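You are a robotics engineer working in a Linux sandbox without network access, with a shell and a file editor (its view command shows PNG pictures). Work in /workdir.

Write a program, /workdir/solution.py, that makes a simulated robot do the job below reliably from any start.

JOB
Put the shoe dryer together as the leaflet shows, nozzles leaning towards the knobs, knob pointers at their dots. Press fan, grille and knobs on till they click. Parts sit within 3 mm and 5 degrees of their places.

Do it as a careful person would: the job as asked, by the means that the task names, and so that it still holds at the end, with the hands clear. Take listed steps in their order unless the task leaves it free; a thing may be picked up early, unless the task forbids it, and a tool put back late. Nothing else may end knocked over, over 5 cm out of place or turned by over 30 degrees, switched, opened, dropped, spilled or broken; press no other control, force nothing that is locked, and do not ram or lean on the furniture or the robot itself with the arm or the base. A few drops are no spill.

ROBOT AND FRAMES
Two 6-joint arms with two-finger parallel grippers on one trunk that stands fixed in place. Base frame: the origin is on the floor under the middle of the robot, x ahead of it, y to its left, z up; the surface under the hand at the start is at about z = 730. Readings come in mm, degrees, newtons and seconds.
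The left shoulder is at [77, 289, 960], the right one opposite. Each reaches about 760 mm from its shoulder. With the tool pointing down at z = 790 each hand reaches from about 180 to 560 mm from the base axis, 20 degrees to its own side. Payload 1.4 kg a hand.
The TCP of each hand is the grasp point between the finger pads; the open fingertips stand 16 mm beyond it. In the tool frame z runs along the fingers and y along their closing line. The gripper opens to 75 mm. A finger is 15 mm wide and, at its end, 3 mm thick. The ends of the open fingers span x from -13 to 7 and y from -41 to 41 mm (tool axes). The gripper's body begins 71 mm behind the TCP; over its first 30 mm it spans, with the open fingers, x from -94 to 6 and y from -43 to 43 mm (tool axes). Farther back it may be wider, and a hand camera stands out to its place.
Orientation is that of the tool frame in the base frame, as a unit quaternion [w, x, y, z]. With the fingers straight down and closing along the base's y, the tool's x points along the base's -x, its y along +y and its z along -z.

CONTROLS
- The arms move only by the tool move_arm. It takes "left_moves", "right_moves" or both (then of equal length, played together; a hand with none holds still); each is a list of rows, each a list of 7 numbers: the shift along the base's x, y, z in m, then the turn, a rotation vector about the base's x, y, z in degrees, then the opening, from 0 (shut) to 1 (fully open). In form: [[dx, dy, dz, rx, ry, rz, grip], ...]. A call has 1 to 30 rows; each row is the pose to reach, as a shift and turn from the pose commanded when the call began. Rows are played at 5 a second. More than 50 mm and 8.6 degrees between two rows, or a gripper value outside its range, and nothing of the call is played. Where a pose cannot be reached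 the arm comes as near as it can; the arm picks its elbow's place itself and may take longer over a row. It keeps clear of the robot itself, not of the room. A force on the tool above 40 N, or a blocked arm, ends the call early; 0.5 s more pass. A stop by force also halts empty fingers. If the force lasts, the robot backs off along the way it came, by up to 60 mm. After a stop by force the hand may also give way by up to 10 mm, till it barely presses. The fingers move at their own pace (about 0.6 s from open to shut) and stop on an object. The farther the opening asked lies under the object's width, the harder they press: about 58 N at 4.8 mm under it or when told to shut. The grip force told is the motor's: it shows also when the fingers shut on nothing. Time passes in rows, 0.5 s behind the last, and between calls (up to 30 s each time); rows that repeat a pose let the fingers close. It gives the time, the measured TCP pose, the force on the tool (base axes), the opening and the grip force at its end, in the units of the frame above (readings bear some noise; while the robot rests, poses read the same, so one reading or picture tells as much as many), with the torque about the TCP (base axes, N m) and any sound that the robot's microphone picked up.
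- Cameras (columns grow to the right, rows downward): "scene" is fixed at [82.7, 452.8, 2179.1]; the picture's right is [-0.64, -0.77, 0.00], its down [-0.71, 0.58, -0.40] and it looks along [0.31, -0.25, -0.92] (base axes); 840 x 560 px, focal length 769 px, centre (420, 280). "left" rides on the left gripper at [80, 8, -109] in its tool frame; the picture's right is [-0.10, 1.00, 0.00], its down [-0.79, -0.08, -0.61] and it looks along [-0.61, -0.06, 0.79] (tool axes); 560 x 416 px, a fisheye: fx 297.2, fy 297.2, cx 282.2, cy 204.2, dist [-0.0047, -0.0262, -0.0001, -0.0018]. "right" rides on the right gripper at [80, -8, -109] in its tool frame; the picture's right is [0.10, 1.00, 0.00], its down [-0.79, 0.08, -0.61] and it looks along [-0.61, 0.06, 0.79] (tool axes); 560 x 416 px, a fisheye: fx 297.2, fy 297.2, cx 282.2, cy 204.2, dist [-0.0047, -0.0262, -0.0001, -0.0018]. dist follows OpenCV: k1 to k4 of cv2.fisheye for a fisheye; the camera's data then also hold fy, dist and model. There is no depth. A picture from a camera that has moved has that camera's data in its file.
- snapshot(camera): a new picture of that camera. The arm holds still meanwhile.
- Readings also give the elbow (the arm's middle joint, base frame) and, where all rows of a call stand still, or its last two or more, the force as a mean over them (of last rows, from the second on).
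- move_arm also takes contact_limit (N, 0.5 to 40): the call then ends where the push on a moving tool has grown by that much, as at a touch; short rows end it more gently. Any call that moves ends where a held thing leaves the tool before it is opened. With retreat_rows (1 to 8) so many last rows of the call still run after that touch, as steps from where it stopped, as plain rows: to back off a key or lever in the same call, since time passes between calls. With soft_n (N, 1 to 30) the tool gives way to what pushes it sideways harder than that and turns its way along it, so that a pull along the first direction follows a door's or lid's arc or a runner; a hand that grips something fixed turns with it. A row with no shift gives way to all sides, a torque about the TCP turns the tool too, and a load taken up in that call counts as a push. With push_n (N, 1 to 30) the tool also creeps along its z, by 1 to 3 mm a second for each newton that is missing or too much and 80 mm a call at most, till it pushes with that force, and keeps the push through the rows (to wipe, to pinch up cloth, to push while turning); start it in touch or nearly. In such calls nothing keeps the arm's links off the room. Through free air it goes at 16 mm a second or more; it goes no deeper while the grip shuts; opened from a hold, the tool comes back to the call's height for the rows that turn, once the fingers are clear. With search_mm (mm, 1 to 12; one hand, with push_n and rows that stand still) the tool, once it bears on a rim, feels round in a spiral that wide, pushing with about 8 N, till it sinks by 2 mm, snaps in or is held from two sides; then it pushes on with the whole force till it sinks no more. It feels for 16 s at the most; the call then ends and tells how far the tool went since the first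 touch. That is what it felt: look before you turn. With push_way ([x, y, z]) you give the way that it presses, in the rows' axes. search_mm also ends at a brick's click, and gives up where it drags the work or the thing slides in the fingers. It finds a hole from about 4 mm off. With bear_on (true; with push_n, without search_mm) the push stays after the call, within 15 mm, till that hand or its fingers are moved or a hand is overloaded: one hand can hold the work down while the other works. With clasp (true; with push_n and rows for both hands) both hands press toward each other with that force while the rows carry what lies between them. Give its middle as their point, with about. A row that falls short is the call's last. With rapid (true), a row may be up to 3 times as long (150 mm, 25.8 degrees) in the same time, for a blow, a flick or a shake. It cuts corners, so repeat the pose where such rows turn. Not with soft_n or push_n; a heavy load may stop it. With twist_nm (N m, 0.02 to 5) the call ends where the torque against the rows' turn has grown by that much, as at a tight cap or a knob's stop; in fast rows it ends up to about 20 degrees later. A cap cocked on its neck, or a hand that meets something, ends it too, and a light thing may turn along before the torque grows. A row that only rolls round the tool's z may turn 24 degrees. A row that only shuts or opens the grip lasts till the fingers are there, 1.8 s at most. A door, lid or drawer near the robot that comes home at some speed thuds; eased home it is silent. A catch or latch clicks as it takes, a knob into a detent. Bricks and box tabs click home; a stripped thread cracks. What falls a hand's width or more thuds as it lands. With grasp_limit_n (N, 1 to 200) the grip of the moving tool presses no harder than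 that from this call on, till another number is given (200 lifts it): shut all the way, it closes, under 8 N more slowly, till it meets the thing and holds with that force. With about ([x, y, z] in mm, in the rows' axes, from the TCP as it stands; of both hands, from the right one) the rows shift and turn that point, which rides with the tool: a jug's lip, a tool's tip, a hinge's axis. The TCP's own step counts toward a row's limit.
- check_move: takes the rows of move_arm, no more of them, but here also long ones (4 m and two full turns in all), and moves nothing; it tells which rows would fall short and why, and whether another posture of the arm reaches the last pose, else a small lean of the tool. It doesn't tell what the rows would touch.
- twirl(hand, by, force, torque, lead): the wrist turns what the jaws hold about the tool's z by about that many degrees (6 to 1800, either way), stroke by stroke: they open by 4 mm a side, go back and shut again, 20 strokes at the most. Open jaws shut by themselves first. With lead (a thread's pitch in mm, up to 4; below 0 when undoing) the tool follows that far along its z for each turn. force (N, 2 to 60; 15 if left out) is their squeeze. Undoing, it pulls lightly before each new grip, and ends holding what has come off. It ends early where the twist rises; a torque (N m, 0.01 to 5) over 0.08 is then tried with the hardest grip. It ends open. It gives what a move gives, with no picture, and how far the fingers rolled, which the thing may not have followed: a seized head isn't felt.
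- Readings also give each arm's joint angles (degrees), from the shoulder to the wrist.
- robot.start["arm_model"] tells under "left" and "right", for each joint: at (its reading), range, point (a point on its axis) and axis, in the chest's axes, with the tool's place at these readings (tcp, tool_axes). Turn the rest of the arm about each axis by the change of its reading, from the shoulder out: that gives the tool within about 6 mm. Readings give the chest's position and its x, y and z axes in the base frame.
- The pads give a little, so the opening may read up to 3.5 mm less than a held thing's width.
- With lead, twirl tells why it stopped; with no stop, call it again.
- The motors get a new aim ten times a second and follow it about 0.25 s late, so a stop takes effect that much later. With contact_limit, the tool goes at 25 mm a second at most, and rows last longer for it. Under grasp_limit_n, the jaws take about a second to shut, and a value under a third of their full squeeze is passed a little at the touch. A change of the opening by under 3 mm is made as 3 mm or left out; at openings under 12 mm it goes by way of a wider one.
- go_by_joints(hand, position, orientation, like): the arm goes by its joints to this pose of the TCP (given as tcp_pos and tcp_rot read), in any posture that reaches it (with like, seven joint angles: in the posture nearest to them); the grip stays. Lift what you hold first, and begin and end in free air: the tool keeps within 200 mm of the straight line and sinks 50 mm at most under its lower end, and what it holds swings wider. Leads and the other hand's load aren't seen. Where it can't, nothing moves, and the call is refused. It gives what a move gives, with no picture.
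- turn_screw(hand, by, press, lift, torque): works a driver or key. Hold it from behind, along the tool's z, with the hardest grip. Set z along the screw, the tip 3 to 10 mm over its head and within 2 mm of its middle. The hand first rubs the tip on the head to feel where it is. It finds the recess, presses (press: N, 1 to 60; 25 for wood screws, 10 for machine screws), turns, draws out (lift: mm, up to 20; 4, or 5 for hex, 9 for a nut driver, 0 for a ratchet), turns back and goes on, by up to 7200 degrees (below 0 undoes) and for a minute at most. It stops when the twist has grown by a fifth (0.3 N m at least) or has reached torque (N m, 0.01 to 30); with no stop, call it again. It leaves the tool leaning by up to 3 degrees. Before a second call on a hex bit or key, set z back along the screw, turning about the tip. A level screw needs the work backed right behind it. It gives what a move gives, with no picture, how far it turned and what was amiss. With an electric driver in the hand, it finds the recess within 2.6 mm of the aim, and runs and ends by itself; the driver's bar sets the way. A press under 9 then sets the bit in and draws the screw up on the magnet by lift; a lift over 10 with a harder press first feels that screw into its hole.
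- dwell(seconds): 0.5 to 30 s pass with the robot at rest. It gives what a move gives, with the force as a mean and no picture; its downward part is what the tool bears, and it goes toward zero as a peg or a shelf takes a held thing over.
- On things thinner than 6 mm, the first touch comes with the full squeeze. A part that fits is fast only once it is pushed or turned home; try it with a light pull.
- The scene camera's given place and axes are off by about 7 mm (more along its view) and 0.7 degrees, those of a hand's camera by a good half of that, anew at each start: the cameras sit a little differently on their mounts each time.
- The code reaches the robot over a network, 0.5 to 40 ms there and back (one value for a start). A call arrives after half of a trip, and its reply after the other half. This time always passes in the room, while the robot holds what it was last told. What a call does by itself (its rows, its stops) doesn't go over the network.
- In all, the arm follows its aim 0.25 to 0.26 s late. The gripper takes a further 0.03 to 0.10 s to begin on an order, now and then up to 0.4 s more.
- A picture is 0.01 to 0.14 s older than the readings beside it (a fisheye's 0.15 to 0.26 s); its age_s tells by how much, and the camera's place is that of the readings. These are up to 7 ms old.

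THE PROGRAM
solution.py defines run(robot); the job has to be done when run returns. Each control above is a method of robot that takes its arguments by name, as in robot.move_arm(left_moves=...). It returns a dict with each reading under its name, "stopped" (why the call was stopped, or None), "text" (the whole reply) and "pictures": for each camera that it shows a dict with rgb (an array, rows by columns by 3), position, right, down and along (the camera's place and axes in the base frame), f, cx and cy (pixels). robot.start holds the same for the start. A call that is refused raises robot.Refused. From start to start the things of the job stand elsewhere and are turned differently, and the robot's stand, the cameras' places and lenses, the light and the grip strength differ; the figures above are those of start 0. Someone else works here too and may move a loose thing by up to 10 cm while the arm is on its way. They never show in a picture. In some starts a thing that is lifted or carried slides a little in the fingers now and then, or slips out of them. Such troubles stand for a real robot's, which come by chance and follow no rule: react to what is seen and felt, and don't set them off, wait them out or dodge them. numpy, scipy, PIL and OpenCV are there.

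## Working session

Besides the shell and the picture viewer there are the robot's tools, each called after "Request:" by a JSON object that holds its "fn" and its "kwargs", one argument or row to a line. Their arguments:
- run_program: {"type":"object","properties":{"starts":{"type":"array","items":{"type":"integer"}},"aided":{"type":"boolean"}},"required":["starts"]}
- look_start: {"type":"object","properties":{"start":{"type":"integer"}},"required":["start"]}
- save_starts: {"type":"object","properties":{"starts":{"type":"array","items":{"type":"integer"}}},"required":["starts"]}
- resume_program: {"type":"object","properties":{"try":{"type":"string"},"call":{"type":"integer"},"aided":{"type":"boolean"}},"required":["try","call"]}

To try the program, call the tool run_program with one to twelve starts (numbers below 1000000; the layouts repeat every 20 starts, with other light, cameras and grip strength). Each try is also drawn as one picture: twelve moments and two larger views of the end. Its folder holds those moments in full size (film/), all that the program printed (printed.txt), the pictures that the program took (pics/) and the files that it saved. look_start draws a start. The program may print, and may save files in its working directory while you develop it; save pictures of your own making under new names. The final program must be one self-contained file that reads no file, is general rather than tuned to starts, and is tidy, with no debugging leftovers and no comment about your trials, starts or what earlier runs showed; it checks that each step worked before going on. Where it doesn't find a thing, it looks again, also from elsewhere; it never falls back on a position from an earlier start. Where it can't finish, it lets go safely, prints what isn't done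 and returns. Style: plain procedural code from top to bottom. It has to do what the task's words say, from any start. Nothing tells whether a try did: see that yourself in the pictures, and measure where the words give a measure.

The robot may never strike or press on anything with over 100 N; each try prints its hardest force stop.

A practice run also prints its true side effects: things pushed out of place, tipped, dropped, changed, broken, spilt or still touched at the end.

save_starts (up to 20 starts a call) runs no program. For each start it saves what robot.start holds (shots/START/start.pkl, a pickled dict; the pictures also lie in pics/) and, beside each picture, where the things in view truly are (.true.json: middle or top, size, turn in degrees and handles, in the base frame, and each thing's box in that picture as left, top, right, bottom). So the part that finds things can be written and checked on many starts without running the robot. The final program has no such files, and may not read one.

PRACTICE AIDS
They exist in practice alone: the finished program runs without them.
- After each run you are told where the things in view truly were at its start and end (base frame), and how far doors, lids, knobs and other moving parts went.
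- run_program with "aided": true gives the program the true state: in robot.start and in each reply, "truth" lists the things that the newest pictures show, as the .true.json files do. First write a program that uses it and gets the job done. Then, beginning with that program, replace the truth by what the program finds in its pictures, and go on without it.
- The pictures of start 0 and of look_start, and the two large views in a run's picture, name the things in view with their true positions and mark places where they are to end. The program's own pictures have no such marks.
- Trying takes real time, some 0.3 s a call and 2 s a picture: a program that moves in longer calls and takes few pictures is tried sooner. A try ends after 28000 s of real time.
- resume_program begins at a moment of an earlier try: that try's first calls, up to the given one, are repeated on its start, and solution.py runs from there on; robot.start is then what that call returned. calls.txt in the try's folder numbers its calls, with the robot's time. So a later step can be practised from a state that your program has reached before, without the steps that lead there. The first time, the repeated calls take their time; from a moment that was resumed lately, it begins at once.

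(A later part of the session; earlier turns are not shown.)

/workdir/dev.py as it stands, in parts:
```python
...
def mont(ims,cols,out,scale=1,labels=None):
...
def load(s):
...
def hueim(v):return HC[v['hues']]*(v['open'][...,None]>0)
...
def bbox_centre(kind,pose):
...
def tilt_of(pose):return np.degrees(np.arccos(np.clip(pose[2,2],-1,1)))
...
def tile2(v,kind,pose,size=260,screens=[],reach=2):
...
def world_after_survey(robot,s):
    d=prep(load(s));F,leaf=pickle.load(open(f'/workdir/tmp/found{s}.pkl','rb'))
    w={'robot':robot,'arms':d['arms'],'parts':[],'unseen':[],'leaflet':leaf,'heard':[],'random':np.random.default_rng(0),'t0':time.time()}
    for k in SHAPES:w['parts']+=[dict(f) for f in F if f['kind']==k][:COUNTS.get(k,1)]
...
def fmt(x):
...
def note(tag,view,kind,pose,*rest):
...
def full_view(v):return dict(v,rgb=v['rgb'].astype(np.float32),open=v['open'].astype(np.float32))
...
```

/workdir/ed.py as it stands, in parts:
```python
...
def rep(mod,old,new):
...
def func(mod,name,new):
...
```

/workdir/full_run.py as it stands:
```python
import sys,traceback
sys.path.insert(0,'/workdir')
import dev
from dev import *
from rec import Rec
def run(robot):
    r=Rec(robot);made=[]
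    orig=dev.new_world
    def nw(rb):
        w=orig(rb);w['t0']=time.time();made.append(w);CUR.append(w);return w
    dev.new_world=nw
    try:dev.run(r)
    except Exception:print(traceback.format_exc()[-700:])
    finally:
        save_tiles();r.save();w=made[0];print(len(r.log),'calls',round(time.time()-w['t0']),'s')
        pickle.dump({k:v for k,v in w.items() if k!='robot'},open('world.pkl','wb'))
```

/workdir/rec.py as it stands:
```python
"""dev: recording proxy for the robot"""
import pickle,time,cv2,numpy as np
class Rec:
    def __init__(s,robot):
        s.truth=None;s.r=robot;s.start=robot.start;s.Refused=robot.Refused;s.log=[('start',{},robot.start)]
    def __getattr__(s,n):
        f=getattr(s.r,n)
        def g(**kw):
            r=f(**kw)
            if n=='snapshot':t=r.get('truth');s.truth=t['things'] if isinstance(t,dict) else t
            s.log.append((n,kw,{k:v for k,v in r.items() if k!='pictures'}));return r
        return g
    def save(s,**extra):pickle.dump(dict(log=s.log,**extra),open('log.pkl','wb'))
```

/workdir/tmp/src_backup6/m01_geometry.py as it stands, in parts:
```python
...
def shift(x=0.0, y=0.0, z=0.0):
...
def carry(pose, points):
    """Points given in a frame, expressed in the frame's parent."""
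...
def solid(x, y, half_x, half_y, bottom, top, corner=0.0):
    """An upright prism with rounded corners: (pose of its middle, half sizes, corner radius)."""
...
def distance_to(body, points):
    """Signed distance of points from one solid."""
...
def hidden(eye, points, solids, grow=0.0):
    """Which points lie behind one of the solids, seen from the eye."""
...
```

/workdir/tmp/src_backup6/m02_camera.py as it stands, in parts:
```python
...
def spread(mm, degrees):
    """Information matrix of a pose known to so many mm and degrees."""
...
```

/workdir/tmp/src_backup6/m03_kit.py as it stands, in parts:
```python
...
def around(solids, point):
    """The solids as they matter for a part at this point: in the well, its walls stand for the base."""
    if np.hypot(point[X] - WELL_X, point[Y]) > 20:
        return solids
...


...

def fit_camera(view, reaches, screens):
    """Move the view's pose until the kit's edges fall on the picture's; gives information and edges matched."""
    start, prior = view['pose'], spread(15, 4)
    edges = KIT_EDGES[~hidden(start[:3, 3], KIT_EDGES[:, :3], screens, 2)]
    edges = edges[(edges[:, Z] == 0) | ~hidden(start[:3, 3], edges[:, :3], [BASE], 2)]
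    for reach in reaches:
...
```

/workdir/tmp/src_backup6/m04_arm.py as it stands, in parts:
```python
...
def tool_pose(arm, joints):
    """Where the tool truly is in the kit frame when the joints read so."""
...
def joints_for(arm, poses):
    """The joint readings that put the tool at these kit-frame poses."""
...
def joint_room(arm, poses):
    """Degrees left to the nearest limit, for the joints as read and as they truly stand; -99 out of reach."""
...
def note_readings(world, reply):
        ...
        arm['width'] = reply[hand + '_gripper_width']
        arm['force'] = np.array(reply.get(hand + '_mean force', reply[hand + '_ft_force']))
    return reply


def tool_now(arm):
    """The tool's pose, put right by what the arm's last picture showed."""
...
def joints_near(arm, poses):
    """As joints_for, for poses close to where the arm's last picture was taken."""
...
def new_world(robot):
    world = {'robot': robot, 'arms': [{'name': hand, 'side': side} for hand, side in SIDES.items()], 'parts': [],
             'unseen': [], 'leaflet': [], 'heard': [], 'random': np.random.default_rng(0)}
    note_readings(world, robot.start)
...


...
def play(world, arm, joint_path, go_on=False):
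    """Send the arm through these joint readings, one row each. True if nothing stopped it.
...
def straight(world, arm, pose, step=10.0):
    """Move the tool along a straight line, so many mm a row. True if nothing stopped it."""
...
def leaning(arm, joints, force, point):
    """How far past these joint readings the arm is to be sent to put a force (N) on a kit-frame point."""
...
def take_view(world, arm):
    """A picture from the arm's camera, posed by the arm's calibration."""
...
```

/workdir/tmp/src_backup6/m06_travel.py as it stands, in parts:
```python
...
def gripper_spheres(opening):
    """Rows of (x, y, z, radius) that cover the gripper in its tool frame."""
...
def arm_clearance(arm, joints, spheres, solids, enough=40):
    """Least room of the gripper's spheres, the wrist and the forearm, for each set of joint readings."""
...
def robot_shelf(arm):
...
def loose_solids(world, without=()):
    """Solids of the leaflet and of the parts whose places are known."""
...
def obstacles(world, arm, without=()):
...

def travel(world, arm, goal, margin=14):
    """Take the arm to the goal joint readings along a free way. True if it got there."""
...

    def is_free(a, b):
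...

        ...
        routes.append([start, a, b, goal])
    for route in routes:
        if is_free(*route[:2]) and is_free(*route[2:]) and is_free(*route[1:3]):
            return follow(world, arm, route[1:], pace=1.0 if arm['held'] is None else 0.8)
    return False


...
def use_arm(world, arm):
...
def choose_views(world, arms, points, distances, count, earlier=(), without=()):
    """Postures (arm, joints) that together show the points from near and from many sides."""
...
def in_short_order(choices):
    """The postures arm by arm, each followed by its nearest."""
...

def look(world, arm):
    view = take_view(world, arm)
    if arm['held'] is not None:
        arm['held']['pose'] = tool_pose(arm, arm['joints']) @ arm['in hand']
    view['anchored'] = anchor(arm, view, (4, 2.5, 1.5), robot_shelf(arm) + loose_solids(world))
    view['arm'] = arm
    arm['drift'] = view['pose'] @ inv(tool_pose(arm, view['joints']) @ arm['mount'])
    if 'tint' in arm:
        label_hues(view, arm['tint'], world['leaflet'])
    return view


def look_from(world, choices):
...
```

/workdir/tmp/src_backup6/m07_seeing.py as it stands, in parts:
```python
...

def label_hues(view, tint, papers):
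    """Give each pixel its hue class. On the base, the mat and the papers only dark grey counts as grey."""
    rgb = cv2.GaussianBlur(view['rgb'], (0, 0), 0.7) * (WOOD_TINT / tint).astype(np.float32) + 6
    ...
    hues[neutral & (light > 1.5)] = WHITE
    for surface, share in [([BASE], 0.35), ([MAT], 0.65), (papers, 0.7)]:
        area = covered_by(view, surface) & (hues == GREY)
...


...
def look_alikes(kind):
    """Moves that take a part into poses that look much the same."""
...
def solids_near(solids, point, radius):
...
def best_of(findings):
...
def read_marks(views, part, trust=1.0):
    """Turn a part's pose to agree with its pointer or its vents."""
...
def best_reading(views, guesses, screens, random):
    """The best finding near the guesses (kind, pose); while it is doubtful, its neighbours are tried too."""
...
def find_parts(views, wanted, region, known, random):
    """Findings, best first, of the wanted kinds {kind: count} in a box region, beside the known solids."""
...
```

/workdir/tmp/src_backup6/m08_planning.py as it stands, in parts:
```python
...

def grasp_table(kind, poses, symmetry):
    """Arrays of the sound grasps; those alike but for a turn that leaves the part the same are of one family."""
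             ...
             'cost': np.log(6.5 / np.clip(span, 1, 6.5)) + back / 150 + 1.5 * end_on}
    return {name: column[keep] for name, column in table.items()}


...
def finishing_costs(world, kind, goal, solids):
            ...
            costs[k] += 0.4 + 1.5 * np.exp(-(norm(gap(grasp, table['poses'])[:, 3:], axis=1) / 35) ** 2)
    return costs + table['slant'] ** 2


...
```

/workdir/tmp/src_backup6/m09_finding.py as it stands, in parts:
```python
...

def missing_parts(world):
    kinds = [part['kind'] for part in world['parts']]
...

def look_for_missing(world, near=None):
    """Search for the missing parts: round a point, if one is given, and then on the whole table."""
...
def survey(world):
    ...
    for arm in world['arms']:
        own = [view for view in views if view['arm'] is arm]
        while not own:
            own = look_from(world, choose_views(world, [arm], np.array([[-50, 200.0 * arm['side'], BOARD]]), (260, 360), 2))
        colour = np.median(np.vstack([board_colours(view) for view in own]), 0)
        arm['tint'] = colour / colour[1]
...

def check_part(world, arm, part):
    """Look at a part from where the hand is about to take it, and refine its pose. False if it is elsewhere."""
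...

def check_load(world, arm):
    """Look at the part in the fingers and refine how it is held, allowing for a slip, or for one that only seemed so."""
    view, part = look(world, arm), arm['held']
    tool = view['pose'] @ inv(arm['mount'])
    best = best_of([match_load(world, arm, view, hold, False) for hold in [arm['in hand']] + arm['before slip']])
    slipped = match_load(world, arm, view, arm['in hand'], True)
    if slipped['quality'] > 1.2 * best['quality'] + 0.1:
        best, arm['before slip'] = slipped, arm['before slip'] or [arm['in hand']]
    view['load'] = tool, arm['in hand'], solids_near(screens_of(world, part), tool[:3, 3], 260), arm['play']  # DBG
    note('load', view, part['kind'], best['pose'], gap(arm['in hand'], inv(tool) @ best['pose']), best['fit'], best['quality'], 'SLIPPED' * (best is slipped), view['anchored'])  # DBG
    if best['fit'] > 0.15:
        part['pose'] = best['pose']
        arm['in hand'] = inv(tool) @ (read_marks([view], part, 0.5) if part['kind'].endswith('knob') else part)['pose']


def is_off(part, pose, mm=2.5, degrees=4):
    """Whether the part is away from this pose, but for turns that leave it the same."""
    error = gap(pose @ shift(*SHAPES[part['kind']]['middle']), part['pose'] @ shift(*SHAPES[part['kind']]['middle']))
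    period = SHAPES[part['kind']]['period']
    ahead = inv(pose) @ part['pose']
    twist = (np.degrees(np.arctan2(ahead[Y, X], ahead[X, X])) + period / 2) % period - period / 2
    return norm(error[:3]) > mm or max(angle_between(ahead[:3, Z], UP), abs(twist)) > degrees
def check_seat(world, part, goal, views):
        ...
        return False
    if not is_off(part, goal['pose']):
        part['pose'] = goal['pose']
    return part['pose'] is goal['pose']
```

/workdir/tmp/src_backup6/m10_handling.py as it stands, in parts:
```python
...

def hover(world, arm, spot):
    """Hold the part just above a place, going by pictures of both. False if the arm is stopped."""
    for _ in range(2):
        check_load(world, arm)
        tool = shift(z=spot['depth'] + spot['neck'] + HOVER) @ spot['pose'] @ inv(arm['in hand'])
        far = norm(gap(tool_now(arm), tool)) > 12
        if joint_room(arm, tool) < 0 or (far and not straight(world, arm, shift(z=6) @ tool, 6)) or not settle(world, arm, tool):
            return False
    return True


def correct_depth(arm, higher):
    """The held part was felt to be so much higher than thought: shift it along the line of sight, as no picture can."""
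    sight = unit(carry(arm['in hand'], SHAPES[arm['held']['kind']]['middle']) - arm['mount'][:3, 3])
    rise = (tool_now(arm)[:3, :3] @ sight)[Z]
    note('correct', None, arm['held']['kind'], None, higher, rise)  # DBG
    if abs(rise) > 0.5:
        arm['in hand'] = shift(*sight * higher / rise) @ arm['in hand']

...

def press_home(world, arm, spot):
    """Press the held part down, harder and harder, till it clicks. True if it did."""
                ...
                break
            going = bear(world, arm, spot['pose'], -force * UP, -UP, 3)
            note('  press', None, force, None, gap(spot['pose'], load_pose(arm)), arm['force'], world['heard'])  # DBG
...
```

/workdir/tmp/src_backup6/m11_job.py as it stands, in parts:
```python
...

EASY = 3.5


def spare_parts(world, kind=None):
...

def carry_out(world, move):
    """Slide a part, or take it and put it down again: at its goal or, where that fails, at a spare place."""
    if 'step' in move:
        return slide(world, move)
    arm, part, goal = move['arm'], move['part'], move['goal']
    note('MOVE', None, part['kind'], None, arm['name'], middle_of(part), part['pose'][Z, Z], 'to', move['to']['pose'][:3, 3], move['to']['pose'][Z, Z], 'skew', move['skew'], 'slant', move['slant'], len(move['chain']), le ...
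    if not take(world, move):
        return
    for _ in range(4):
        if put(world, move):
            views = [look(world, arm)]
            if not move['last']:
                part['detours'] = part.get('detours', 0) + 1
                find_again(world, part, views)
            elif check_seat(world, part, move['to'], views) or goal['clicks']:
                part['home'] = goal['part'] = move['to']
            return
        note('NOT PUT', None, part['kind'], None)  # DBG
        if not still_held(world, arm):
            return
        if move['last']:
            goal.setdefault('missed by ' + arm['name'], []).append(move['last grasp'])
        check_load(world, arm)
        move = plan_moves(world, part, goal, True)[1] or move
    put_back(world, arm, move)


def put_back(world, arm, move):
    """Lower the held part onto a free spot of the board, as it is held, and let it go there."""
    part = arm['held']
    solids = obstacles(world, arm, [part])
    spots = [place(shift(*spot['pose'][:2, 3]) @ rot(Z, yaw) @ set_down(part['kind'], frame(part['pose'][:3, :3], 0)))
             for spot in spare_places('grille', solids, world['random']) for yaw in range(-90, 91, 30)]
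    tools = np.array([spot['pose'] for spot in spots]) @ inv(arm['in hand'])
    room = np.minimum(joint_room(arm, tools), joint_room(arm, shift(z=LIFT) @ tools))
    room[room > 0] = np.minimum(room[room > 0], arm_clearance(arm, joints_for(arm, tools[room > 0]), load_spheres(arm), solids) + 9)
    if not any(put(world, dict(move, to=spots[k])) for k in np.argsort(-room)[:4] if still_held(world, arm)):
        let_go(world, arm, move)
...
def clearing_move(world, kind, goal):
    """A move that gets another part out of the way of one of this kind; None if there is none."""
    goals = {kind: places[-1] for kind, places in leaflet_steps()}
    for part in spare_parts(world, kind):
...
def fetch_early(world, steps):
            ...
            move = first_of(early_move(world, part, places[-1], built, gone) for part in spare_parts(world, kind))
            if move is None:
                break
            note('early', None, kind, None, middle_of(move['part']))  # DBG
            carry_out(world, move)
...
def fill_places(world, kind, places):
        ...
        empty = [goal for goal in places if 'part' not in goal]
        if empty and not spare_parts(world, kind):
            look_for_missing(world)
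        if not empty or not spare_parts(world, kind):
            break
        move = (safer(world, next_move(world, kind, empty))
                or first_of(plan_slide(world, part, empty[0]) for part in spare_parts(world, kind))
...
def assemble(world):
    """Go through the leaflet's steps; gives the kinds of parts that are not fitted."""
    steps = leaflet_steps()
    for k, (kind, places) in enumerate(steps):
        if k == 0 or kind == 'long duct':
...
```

```bash
cd /workdir; cat > tmp/e60.py <<'E'
from ed import *
# budget
rep('m04',"""        arm['force'] = np.array(reply.get(hand + '_mean force', reply[hand + '_ft_force']))
    return reply""","""        arm['force'] = np.array(reply.get(hand + '_mean force', reply[hand + '_ft_force']))
    world['time'] = reply['time']
    return reply""")
rep('m04',"""'unseen': [], 'leaflet': [], 'heard': [], 'random': np.random.default_rng(0)}""","""'unseen': [], 'leaflet': [], 'heard': [], 'random': np.random.default_rng(0), 'steps': leaflet_steps()}""")
# settle
func('m04','settle','''
def is_touching(arm):
    """Whether the force read is more than the joints' friction, which shows mostly sideways."""
    return norm(arm['force'] * [1, 1, 1.6]) > 10


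def settle(world, arm, pose, way=UP, within=0.5):
    """Bring the tool to rest at the pose from the side of way, so that each joint's friction acts alike each time.

    False if it meets something.
    """
    goal = joints_near(arm, pose)
    back = joints_near(arm, shift(*(6 * way)) @ pose) - goal
    back = np.copysign(np.maximum(np.abs(back), 2.5 * SLACK), back)
    for _ in range(4):
        if not is_touching(arm) and not play(world, arm, goal + np.outer([1, 1, 0.5, 0.15, 0], back)):
            return False
        if is_touching(arm):
            note('TOUCH', None, arm['name'], None, gap(tool_now(arm), pose), arm['force'])  # DBG
            play(world, arm, [arm['joints']] * 2, True)
            return False
        error = gap(tool_now(arm), pose)
        if norm(np.cross(error[:3], way)) < within and abs(error[:3] @ way) < 2 * within and norm(error[3:]) < within:
            break
    arm['aim'] = arm['joints'] - SLACK * np.sign(back)
    return True
''')
# low routes
rep('m06','''def travel(world, arm, goal, margin=14):''','''def low_routes(arm, start, goal):
    """Routes on which the tool keeps to a level and to a straight or outward-bowed line, as far as the joints allow."""
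    shares = np.linspace(0, 1, 5)
    tools = tool_pose(arm, start + np.outer(shares, goal - start))
    line, routes = np.linspace(tools[0, :3, 3], tools[-1, :3, 3], len(shares)), []
    for level in (40, 80, 120, 160):
        for bow in (0, 70):
            tools[:, :3, 3] = np.maximum(line, [-999, -999, level]) + np.outer(np.sin(np.pi * shares), [bow, 0, 0])
            routes.append([start, *joints_for(arm, tools[joint_room(arm, tools) > 2]), goal])
    return routes


def drop_risk(arm, route):
    """A measure of how long a route is and how easily a part that slips out on it would bounce off the table."""
    path = np.vstack([route[:1]] + [np.linspace(a, b, 9)[1:] for a, b in zip(route, route[1:])])
    x, _, z = tool_pose(arm, path[1:])[:, :3, 3].T
    risks = np.exp(np.minimum((TABLE_FRONT - x) / (30 + 0.6 * np.abs(z - TABLE)), 0.5))
    return np.abs(np.diff(path, axis=0)).max(1) @ (0.1 + risks)


def travel(world, arm, goal, margin=14):''')
rep('m06','''    for route in routes:
        if is_free(*route[:2]) and is_free(*route[2:]) and is_free(*route[1:3]):
''','''    if arm['held'] is not None:
        routes = sorted(routes + low_routes(arm, start, goal), key=lambda route: drop_risk(arm, route))
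    for route in routes:
        if is_free(*route[-2:]) and all(is_free(a, b) for a, b in zip(route, route[1:])):
            note('route', None, len(route), None, drop_risk(arm, route), *tool_pose(arm, np.array(route))[:, :3, 3].round()) if arm['held'] is not None else 0  # DBG
''')
# pressing
rep('m10','''def press_home(world, arm, spot):''','''def pressing_force(arm, spot, newtons):
    """A downward force, slanted just enough that the wrist's joints don't yield so far as to count as blocked."""
    joints = joints_near(arm, spot['pose'] @ inv(arm['in hand']))
    wrist = np.transpose([leaning(arm, joints, way, spot['pose'][:3, 3])[3:5] for way in np.eye(3)])
    yielding = -newtons * wrist[:, Z]
    sideways = np.linalg.lstsq(wrist[:, :2], np.clip(yielding, -9, 9) - yielding, rcond=None)[0]
    return np.append(sideways * min(0.33 * newtons / (norm(sideways) + 1e-9), 1), -newtons)


def press_home(world, arm, spot):''')
rep('m10',"bear(world, arm, spot['pose'], -force * UP, -UP, 3)","bear(world, arm, spot['pose'], pressing_force(arm, spot, force), -UP, 3)")
rep('m08','''    return costs + table['slant'] ** 2
''','''    return costs + table['slant'] ** 2 + table['hiding'] + goal['clicks'] * np.maximum(4.5 * table['slant'] - 1.3, 0) ** 2
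''')
rep('m08','''def grasp_table(kind, poses, symmetry):''','''def hidden_share(points, grasp, width):
    """How much of a held part the fingers hide from the hand's camera."""
    front, back, inner, outer = (np.interp([-11, -2, 8, 20, 35, 55], -FINGER_Z, sizes)
                                 for sizes in (FINGER_FRONT, FINGER_BACK, FINGER_INNER, FINGER_OUTER))
    levels = (16, 6, -3, -13, -27, -44, -68)
    fingers = [solid((front[k] + back[k]) / 2, side * (width + inner[k] + outer[k]) / 2, (front[k] - back[k]) / 2,
                     (outer[k] - inner[k]) / 2, levels[k + 1], levels[k]) for k in range(6) for side in (1, -1)]
    return hidden(np.array(HAND_CAMERA), carry(inv(grasp), points), fingers, 2).mean()


def grasp_table(kind, poses, symmetry):''')
rep('m08','''    return {name: column[keep] for name, column in table.items()}
''','''    table = {name: column[keep] for name, column in table.items()}
    shares = [hidden_share(shape['inside'], *hold) for hold in zip(table['poses'], table['width'])] if kind == 'nozzle' else 0
    return dict(table, hiding=5 * np.maximum(np.subtract(shares, 0.3), 0))
''')
# swung load
func('m09','check_load','''
def check_load(world, arm):
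    """Look at the part in the fingers and refine how it is held, allowing for a slip, or for one that only seemed so.

    False if the part isn't made out.
    """
    view, part = look(world, arm), arm['held']
    tool = view['pose'] @ inv(arm['mount'])
    best = best_of([match_load(world, arm, view, hold, False) for hold in [arm['in hand']] + arm['before slip']])
    swings = [0] + ([turn for turn in range(-120, 121, 20) if turn] if best['fit'] < 0.14 else [])
    slipped = [match_load(world, arm, view, PAD @ rot(Y, turn) @ inv(PAD) @ arm['in hand'], True) for turn in swings]
    slipped = best_of([dict(finding, quality=finding['quality'] - 0.08 * (turn != 0)) for finding, turn in zip(slipped, swings)])
    if slipped['quality'] > 1.2 * best['quality'] + 0.1:
        best, arm['before slip'] = slipped, arm['before slip'] or [arm['in hand']]
    view['load'] = tool, arm['in hand'], solids_near(screens_of(world, part), tool[:3, 3], 260), arm['play']  # DBG
    note('load', view, part['kind'], best['pose'], gap(arm['in hand'], inv(tool) @ best['pose']), best['fit'], best['quality'], 'SLIPPED' * (best is slipped), view['anchored'])  # DBG
    if best['fit'] > 0.15:
        part['pose'] = best['pose']
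        arm['in hand'] = inv(tool) @ (read_marks([view], part, 0.5) if part['kind'].endswith('knob') else part)['pose']
    return best['fit'] > 0.11
''')
func('m10','hover','''
def hover(world, arm, spot):
    """Hold the part just above a place, going by pictures of both. False if that can't be done as it is held."""
    solids = around(obstacles(world, arm, [arm['held']]), spot['pose'][:3, 3])
    for _ in range(2):
        if not check_load(world, arm) and spot['depth']:
            return False
        end = spot['pose'] @ inv(arm['in hand'])
        tool = shift(z=spot['depth'] + spot['neck'] + HOVER) @ end
        away, stations = gap(tool_now(arm), tool), np.array([tool, end])
        if (norm(away[3:]) > 25 or joint_room(arm, stations).min() < 0
                or arm_clearance(arm, joints_for(arm, stations), gripper_spheres(arm['width']), solids).min() < -4):
            note('NO ROOM', None, arm['held']['kind'], None, away, joint_room(arm, stations))  # DBG
            return False
        if (norm(away) > 12 and not straight(world, arm, shift(z=6) @ tool, 6)) or not settle(world, arm, tool):
            return False
    return True
''')
# seat
rep('m09','''    if not is_off(part, goal['pose']):
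        part['pose'] = goal['pose']
''','''    if not all(is_off(part, goal['pose'] @ flip) for flip in look_alikes(kind)):
        part['pose'] = goal['pose']
''')
# base top search
rep('m07','''def label_hues(view, tint, papers):
    """Give each pixel its hue class. On the base, the mat and the papers only dark grey counts as grey."""''','''def label_hues(view, tint, papers, base_share=0.35):
    """Give each pixel its hue class. On the base, the mat and the papers only a share of their light counts as grey."""''')
rep('m07',"[([BASE], 0.35), (","[([BASE], base_share), (")
func('m09','look_for_missing','''
def look_on_base(world):
    """Search the base's top, where a grey part is hardly darker than a shadow."""
    region = BASE[0][:3, 3] * [1, 1, 0] + np.array([[-150, -205, -8], [150, 205, 75]])
    views = views_of_area(world, region + [[80, 80, 0], [-80, -80, 0]], 7)
    for view in views:
        label_hues(view, view['arm']['tint'], world['leaflet'], 0.8)
    add_parts(world, views, region)


def look_for_missing(world, near=None):
    """Search for the missing parts: round a point, if one is given, on the base, and then on the whole table."""
    regions = [(WHOLE_TABLE, 14)] * 2
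    if near is not None:
        regions.insert(0, (np.clip(near + np.array([[-170, -170, -999], [170, 170, 999]]), *WHOLE_TABLE), 7))
    views = []
    for k, (region, count) in enumerate(regions):
        if missing_parts(world) and k == 1:
            look_on_base(world)
        if missing_parts(world):
            views += views_of_area(world, region + [[50, 50, 0], [-50, -50, 0]], count, views)
            add_parts(world, views, region)
''')
rep('m09','''        own = [view for view in views if view['arm'] is arm]
        while not own:
            own = look_from(world, choose_views(world, [arm], np.array([[-50, 200.0 * arm['side'], BOARD]]), (260, 360), 2))
''','''        own = ([view for view in views if view['arm'] is arm]
               or look_from(world, choose_views(world, [arm], np.array([[-50, 200.0 * arm['side'], BOARD]]), (260, 360), 4)))
        if not own:
            return False
''')
# base shift
rep('m03','''def fit_camera(view, reaches, screens):
    """Move the view's pose until the kit's edges fall on the picture's; gives information and edges matched."""
    start, prior = view['pose'], spread(15, 4)
    edges = KIT_EDGES[~hidden(start[:3, 3], KIT_EDGES[:, :3], screens, 2)]
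''','''def fit_camera(view, reaches, screens, edges=KIT_EDGES, prior=spread(15, 4)):
    """Move the view's pose until the kit's edges fall on the picture's; gives information and edges matched."""
    start = view['pose']
    edges = edges[~hidden(start[:3, 3], edges[:, :3], screens, 2)]
''')
rep('m03',"if np.hypot(point[X] - WELL_X, point[Y]) > 20:","if norm((point - HOLES[-1][0][:3, 3])[:2]) > 20:")
rep('m09','''def check_part(world, arm, part):''','''def base_shift(world, arm):
    """The step by which a picture shows the base to be moved on its board; None if it doesn't tell."""
    view, screens, on_base = take_view(world, arm), robot_shelf(arm) + loose_solids(world), KIT_EDGES[:, Z] == 0
    fit_camera(view, (4, 2.5, 1.5), screens, KIT_EDGES[~on_base], MODEL_ERROR)
    fits = []
    for x, y, turn in np.vstack([np.zeros(3), world['random'].normal(0, [10, 10, 2], (100, 3))]):
        trial = dict(view, pose=shift(x, y) @ rot(Z, turn) @ view['pose'])
        _, matched, share = fit_camera(trial, (7, 5, 3, 2, 1.5), screens, KIT_EDGES[on_base], spread((15, 15, 0.3), (0.05, 0.05, 3)))
        fits.append((matched * (share > 0.45), view['pose'] @ inv(trial['pose'])))
        if matched > 25 and share > 0.7:
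            break
    matched, change = max(fits, key=lambda fit: fit[0])
    note('base', None, arm['name'], None, gap(np.eye(4), change), matched, len(fits))  # DBG
    return gap(np.eye(4), change) if matched > 20 else None


def check_base(world):
    """See whether the base was shifted and, if so, move all that goes with it."""
    points, steps = KIT_EDGES[KIT_EDGES[:, Z] == 0, :3][::5] + UP, []
    for arm, joints in in_short_order(choose_views(world, world['arms'], points, (230, 300), 4)):
        use_arm(world, arm)
        steps.append(base_shift(world, arm) if travel(world, arm, joints) else None)
    steps = [step for step in steps if step is not None]
    x, y, *_, turn = np.median(steps, 0) if len(steps) > 1 else np.zeros(6)
    change = shift(x, y) @ rot(Z, turn)
    if norm(carry(change, points) - points, axis=1).max() < 1.3:
        return
    note('BASE MOVED', None, len(steps), None, x, y, turn)  # DBG
    on_base = KIT_EDGES[:, Z] == 0
    KIT_EDGES[on_base] = np.hstack([carry(change, KIT_EDGES[on_base, :3]), KIT_EDGES[on_base, 3:] @ change[:3, :3].T])
    for body in [BASE] + HOLES + WELL_WALLS:
        body[0][:] = change @ body[0]
    for goal in [goal for _, places in world['steps'] for goal in places]:
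        goal['pose'] = goal['rest'] = change @ goal['pose']
    for part in world['parts']:
        if distance_to(BASE, middle_of(part) * [1, 1, 0]) <= 0:
            part['pose'] = change @ part['pose']


def check_part(world, arm, part):''')
# job
rep('m11','EASY = 3.5\n','EASY = 3.5\nTIME_ALLOWED = 6000\n')
func('m11','carry_out','''
def carry_out(world, move):
    """Slide a part, or take it and put it down again: at its goal or, where that fails, at a spare place.

    After any trouble, the base is looked at too.
    """
    if 'step' in move:
        return slide(world, move)
    note('MOVE', None, move['part']['kind'], None, move['arm']['name'], middle_of(move['part']), move['part']['pose'][Z, Z], 'to', move['to']['pose'][:3, 3], move['to']['pose'][Z, Z], 'skew', move['skew'], 'slant', move['slant'], len(move['chain']), len(getattr(world['robot'], 'log', [])), time.time() - world['t0'])  # DBG
    if not (take(world, move) and deliver(world, move)):
        check_base(world)


def deliver(world, move):
    """Put the held part down, by another move if this one fails, and see how it lies. True if all went as planned."""
    arm, part, goal = move['arm'], move['part'], move['goal']
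    for attempt in range(4):
        if put(world, move):
            views = [look(world, arm)]
            if not move['last']:
                part['detours'] = part.get('detours', 0) + 1
                find_again(world, part, views)
                return attempt == 0
            seated = check_seat(world, part, move['to'], views)
            if seated or goal['clicks']:
                part['home'] = goal['part'] = move['to']
            return seated and attempt == 0
        note('NOT PUT', None, part['kind'], None)  # DBG
        if not still_held(world, arm):
            return False
        if move['last']:
            goal.setdefault('missed by ' + arm['name'], []).append(move['last grasp'])
        check_load(world, arm)
        move = plan_moves(world, part, goal, True, world['time'] > TIME_ALLOWED)[1] or move
    put_back(world, arm, move)
    return False
''')
rep('m11',"for kind, places in leaflet_steps()}","for kind, places in world['steps']}")
rep('m11',"    steps = leaflet_steps()\n","    steps = world['steps']\n")
rep('m11','''        if empty and not spare_parts(world, kind):
            look_for_missing(world)
        if not empty or not spare_parts(world, kind):
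            break
''','''        if not empty or world['time'] > TIME_ALLOWED:
            break
        if not spare_parts(world, kind):
            look_for_missing(world)
        if not spare_parts(world, kind):
            break
''')
rep('m11','''            if move is None:
                break
            note('early\'''','''            if move is None or world['time'] > TIME_ALLOWED:
                break
            note('early\'''')
E
PYTHONPATH=. python3 tmp/e60.py; sed -n '/^def spread/,/^$/p' src/m0*.py
python3 - <<'E'
s=open('/workdir/full_run.py').read()
s=s.replace("    dev.new_world=nw\n","    dev.new_world=nw;dev.TIME_ALLOWED=3200\n")
open('/workdir/full_run.py','w').write(s)
s=open('/workdir/rec.py').read()
s=s.replace("            r=f(**kw)\n","            if time.time()-s.t0>3300:raise RuntimeError('dev real-time cap')\n            r=f(**kw)\n").replace("s.truth=None;","s.truth=None;s.t0=time.time();")
open('/workdir/rec.py','w').write(s)
s=open('/workdir/dev.py').read()
s=s.replace("'t0':time.time()}","'t0':time.time(),'time':0,'steps':leaflet_steps()}")
open('/workdir/dev.py','w').write(s)
E
time python3 -c "
from dev import *
t=GRASPS['nozzle'];print(len(t['poses']),np.percentile(t['hiding'],[10,50,75,90,100]))
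for tcp,z,y in (([.8,-16.6,12],[0,.9,-.4],[-1,0,0]),([-22.9,4.7,71.7],[.4,-.8,-.5],[-.7,0,-.7]),([-10.3,0,64.6],[.6,0,-.8],[0,1,0]),([-21.9,-6,71],[.4,.8,-.4],[-.7,0,-.7])):
    k=np.argmin(norm(t['poses'][:,:3,3]-tcp,axis=1)/10+norm(t['poses'][:,:3,2]-z,axis=1)+norm(t['poses'][:,:3,1]-y,axis=1));print(t['poses'][k,:3,3],t['hiding'][k])
"
```

```text
def spread(mm, degrees):
    """Information matrix of a pose known to so many mm and degrees."""
    return np.diag(1 / np.concatenate([np.broadcast_to(mm, 3), np.broadcast_to(degrees, 3)]) ** 2)

1656 [0.   0.   0.   0.   1.18]
[ -0.   -17.85  14.5 ] 0.2857142857142858
[-21.21   5.36  73.64] 0.10714285714285732
[-11.71   0.    63.96] 0.0
[-20.89  -5.73  73.28] 0.0
real	0m2.922s
user	0m2.944s
sys	0m0.115s
```

```bash
cd /workdir; cat > tmp/e61.py <<'E'
from ed import *
rep('m08',"""    return hidden(np.array(HAND_CAMERA), carry(inv(grasp), points), fingers, 2).mean()""",
"""    eye, plate = np.array(HAND_CAMERA), solid(-43, 0, 51, 50, -84, -53)
    return hidden(eye, eye + 2 * (carry(inv(grasp), points) - eye), fingers + [plate], 2).mean()""")
rep('m08','"""How much of a held part the fingers hide from the hand\'s camera."""','"""How much of a held part lies in line with the gripper, seen from the hand\'s camera."""')
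E
PYTHONPATH=. python3 tmp/e61.py; python3 -c "
from dev import *
t=GRASPS['nozzle'];print(len(t['poses']),np.percentile(t['hiding'],[10,50,75,90,100]))
for tcp,z,y in (([.8,-16.6,12],[0,.9,-.4],[-1,0,0]),([-22.9,4.7,71.7],[.4,-.8,-.5],[-.7,0,-.7]),([-10.3,0,64.6],[.6,0,-.8],[0,1,0]),([-21.9,-6,71],[.4,.8,-.4],[-.7,0,-.7])):
    k=np.argmin(norm(t['poses'][:,:3,3]-tcp,axis=1)/10+norm(t['poses'][:,:3,2]-z,axis=1)+norm(t['poses'][:,:3,1]-y,axis=1));print(t['poses'][k,:3,3],t['hiding'][k],t['width'][k],t['poses'][k,:3,0])
"
cat > t61.py <<'E'
from dev import *
import dev
run='runs/027_start42';T=pickle.load(open(run+'/tiles.pkl','rb'));w=pickle.load(open(run+'/world.pkl','rb'));w['robot']=None
def arm_of(v):return min(w['arms'],key=lambda a:norm(gap(tool_pose(a,v['joints'])@a['mount'],v['pose'])))
# swung load
tag,kind,pose,v=T[93];v=full_view(v);a=arm_of(v);label_hues(v,a['tint'],w['leaflet']);v['anchored']=True
part={'kind':kind,'pose':pose};a['held']=part;a['in hand']=v['load'][1];a['play']=v['load'][3];a['before slip']=[]
dev.look=lambda w,a:v;dev.note=lambda *x:print(x[0],x[2],[fmt(y) for y in x[4:]])
t=time.time();print(check_load(w,a),time.time()-t,bbox_centre(kind,part['pose'])-v['truth']['c'],tilt_of(part['pose']));a['held']=None
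views=[]
for i in range(95,100):
    v2=full_view(T[i][3]);label_hues(v2,arm_of(v2)['tint'],w['leaflet'],0.8);views.append(v2)
print(missing_parts(w),T[96][3]['truth']['c'])
t=time.time()
for f in find_parts(views,missing_parts(w),np.array([[-150,-205,-8],[150,205,75]]),loose_solids(w),w['random']):
    print(f['kind'],bbox_centre(f['kind'],f['pose']),f['pose'][:3,2],f['fit'],f['quality'])
    for v2 in views:label_hues(v2,arm_of(v2)['tint'],w['leaflet'])
    g=best_reading(views,[(f['kind'],f['pose'])],FIXTURES+loose_solids(w),w['random']);print('  normal labels',bbox_centre(g['kind'],g['pose']),g['pose'][:3,2],g['fit'],g['quality'])
print(time.time()-t)
E
python3 t61.py
```

```text
1656 [0.   0.   0.   0.2  1.54]
[ -0.   -17.85  14.5 ] 1.0 27.400000000000002 [-0.   -0.34 -0.94]
[-21.21   5.36  73.64] 0.2857142857142858 19.82792524675835 [-0.51 -0.64  0.57]
[-11.71   0.    63.96] 0.0 40.091786838600584 [-0.81  0.   -0.59]
[-20.89  -5.73  73.28] 0.0 19.61291213234133 [ 0.55 -0.57 -0.61]
load long duct ['[15.3 -1.9 16.2 0.4 23.8 0.2]', '0.36', '0.33', 'SLIPPED', 'True']
True 2.469331979751587 [-24.09  -0.15 -11.43] 23.656053632542307
{'long duct': 1} [-44. -91.  14.]
long duct [-44.16 -90.79  12.84] [-1.   -0.04 -0.01] 0.5453302176246461 0.8512562350878533
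  normal labels [-44.19 -90.81  12.95] [-1.   -0.04 -0.01] 0.5177262374979776 0.4166611745802087
3.7018213272094727
```

```bash
cd /workdir; cat > t62.py <<'E'
from dev import *
import dev
run='runs/027_start42';T=pickle.load(open(run+'/tiles.pkl','rb'));w=pickle.load(open(run+'/world.pkl','rb'));w['robot']=None
def arm_of(v):return min(w['arms'],key=lambda a:norm(gap(tool_pose(a,v['joints'])@a['mount'],v['pose'])))
ims=[];lab=[]
for share in (0.35,0.8):
    tag,kind,pose,v=T[93];v=full_view(v);a=arm_of(v);label_hues(v,a['tint'],w['leaflet'],share);v['anchored']=True
    part={'kind':kind,'pose':pose};a['held']=part;a['in hand']=v['load'][1];a['play']=v['load'][3];a['before slip']=[]
    for turn in range(-80,81,20):
        f=match_load(w,a,v,PAD@rot(Y,turn)@inv(PAD)@a['in hand'],True);print(turn,'%.2f %.2f'%(f['fit'],f['quality']),bbox_centre(kind,f['pose'])-v['truth']['c'],round(tilt_of(f['pose'])))
        if turn in(20,40,60):ims.append(tile2(v,kind,f['pose'],330));lab.append(turn)
    ims.append(cv2.resize(hueim(v)[0:330,115:445],(330,330)));lab.append('')
mont(ims,4,'tmp/v.png',labels=lab)
E
python3 t62.py
```

```text
-80 0.10 0.08 [-49.75  -0.55  -1.99] 80
-60 0.09 0.05 [-48.57  -0.33  -6.67] 61
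-40 0.18 0.13 [-37.12  -0.44 -12.91] 33
-20 0.15 0.12 [-27.23  -0.95 -10.44] 6
0 0.20 0.22 [-29.68  -0.4   -9.25] 3
20 0.36 0.42 [-24.11  -0.06 -11.36] 24
40 0.43 0.33 [-6.95  0.25  2.28] 48
60 0.35 0.25 [-7.84  0.33  3.83] 50
80 0.23 0.15 [-15.71  -0.72  17.43] 87
-80 0.12 0.19 [-49.57  -0.62  -2.52] 80
-60 0.16 0.20 [-50.39   1.04  -9.08] 59
-40 0.20 0.28 [-36.03  -0.67 -14.42] 36
-20 0.18 0.28 [-36.93  -0.13  -9.33] 25
0 0.24 0.32 [-29.67  -0.6   -8.57] 3
20 0.41 0.38 [-26.45  -3.11  -9.96] 21
40 0.48 0.53 [-9.27  0.28  4.38] 48
60 0.39 0.43 [-7.9   0.31  3.8 ] 50
80 0.22 0.22 [-16.01  -1.73  16.61] 89
```

View /workdir/tmp/v.png

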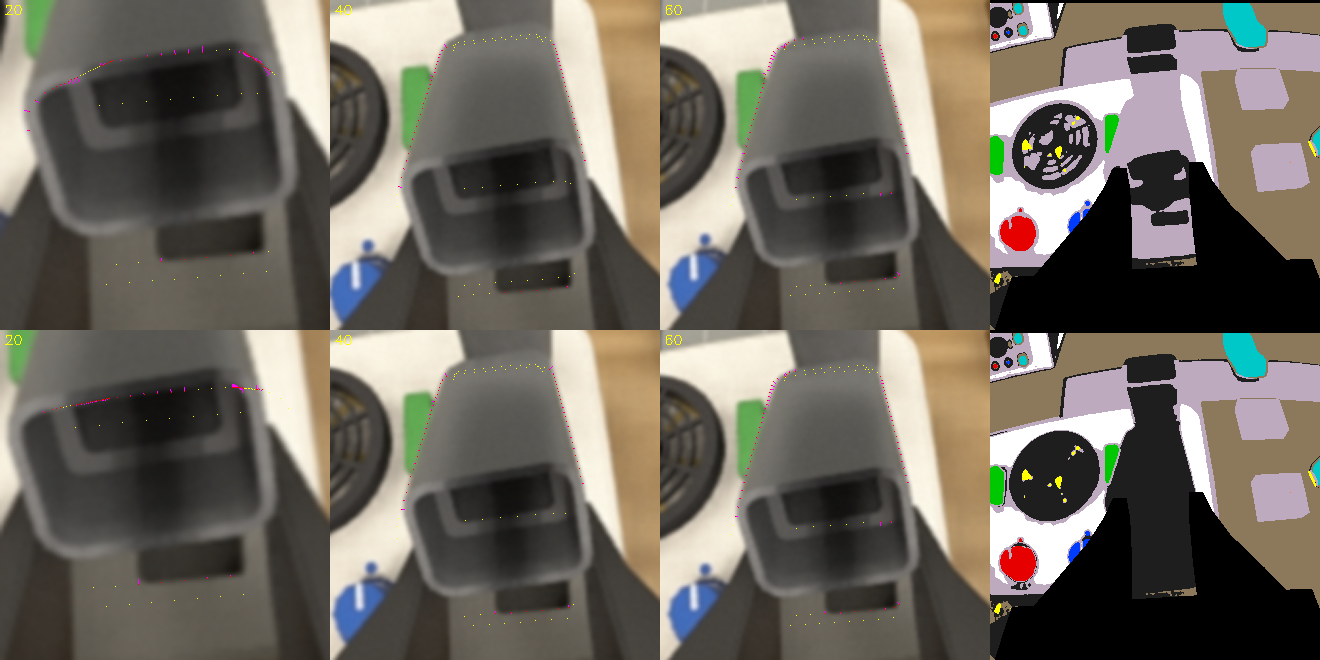

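```bash
cd /workdir; cat > tmp/e62.py <<'E'
from ed import *
rep('m09','''    swings = [0] + ([turn for turn in range(-120, 121, 20) if turn] if best['fit'] < 0.14 else [])
    slipped = [match_load(world, arm, view, PAD @ rot(Y, turn) @ inv(PAD) @ arm['in hand'], True) for turn in swings]
    slipped = best_of([dict(finding, quality=finding['quality'] - 0.08 * (turn != 0)) for finding, turn in zip(slipped, swings)])
    if slipped['quality'] > 1.2 * best['quality'] + 0.1:
''','''    swings = range(-120, 121, 20) if best['fit'] < 0.14 and not is_over_base(part, 30) else [0]
    slipped = [match_load(world, arm, view, PAD @ rot(Y, turn) @ inv(PAD) @ arm['in hand'], True) for turn in swings]
    slipped = best_of([dict(finding, quality=finding['quality'] - 0.08 * (turn != 0)) for finding, turn in zip(slipped, swings)])
    if slipped['quality'] > max(1.2 * best['quality'] + 0.1, 0.3):
''')
rep('m09','''def missing_parts(world):''','''def is_over_base(part, margin=0):
    return distance_to(BASE, middle_of(part) * [1, 1, 0]) <= margin


def missing_parts(world):''')
rep('m09',"        if distance_to(BASE, middle_of(part) * [1, 1, 0]) <= 0:\n","        if is_over_base(part):\n")
rep('m11','''        check_load(world, arm)
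        move = plan_moves(world, part, goal, True, world['time'] > TIME_ALLOWED)[1] or move
''','''        aside = not check_load(world, arm) or world['time'] > TIME_ALLOWED
        move = plan_moves(world, part, goal, True, aside)[1] or move
''')
rep('m06','''        label_hues(view, arm['tint'], world['leaflet'])
''','''        fallen = any(is_over_base(part) and abs(part['pose'][Z, Z]) < 0.7 for part in world['parts'] if part is not arm['held'])
        label_hues(view, arm['tint'], world['leaflet'], fallen or on_base)
''')
rep('m06','def look(world, arm):','def look(world, arm, on_base=False):')
rep('m06',"fallen or on_base)","fallen)")
rep('m06','def look(world, arm, on_base=False):','def look(world, arm):')
rep('m07','''def label_hues(view, tint, papers, base_share=0.35):
    """Give each pixel its hue class. On the base, the mat and the papers only a share of their light counts as grey."""''','''def label_hues(view, tint, papers, on_base=False):
    """Give each pixel its hue class.

    On the mat, the papers and the base, unless a part is looked for there, only dark grey counts as grey.
    """''')
rep('m07',"[([BASE], base_share), (","[([BASE], 0.8 if on_base else 0.35), (")
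rep('m09',"label_hues(view, view['arm']['tint'], world['leaflet'], 0.8)","label_hues(view, view['arm']['tint'], world['leaflet'], True)")
E
PYTHONPATH=. python3 tmp/e62.py
cat > t63.py <<'E'
from dev import *
import dev,json
from PIL import Image
# base shift on pictures of run 47
run='runs/027_start47';w=pickle.load(open(run+'/world.pkl','rb'));L=pickle.load(open(run+'/log.pkl','rb'))['log']
print(sorted(glob.glob(run+'/pics/*'))[:4],len(glob.glob(run+'/pics/*')))
print(open(sorted(glob.glob(run+'/pics/*.json'))[10]).read()[:600])
print([ (i,k['camera']) for i,(n,k,r) in enumerate(L[:760]) if n=='snapshot'][-45:])
E
python3 t63.py
```

```text
['runs/027_start47/pics/000_left.json', 'runs/027_start47/pics/000_left.png', 'runs/027_start47/pics/000_right.json', 'runs/027_start47/pics/000_right.png'] 3644
{"position": [277.0, -47.2, 1061.0], "right": [-0.0968, 0.995, -0.0282], "down": [0.6119, 0.0818, 0.7866], "along": [0.7849, 0.0588, -0.6168], "f": 297.2, "cx": 282.2, "cy": 204.2, "fy": 297.2, "dist": [-0.0047, -0.0262, -0.0001, -0.0018], "model": "fisheye", "age_s": 0.225}
[(550, 'left'), (552, 'left'), (556, 'right'), (561, 'left'), (569, 'left'), (571, 'left'), (577, 'left'), (587, 'left'), (589, 'left'), (591, 'left'), (594, 'left'), (599, 'left'), (602, 'left'), (608, 'left'), (615, 'left'), (624, 'left'), (628, 'left'), (636, 'left'), (637, 'left'), (640, 'left'), (646, 'left'), (654, 'left'), (656, 'left'), (658, 'left'), (661, 'left'), (669, 'left'), (671, 'left'), (677, 'left'), (684, 'left'), (688, 'left'), (696, 'left'), (698, 'left'), (701, 'right'), (706, 'left'), (708, 'left'), (712, 'right'), (714, 'right'), (719, 'left'), (725, 'left'), (728, 'left'), (734, 'left'), (741, 'left'), (745, 'left'), (755, 'left'), (758, 'right')]
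```

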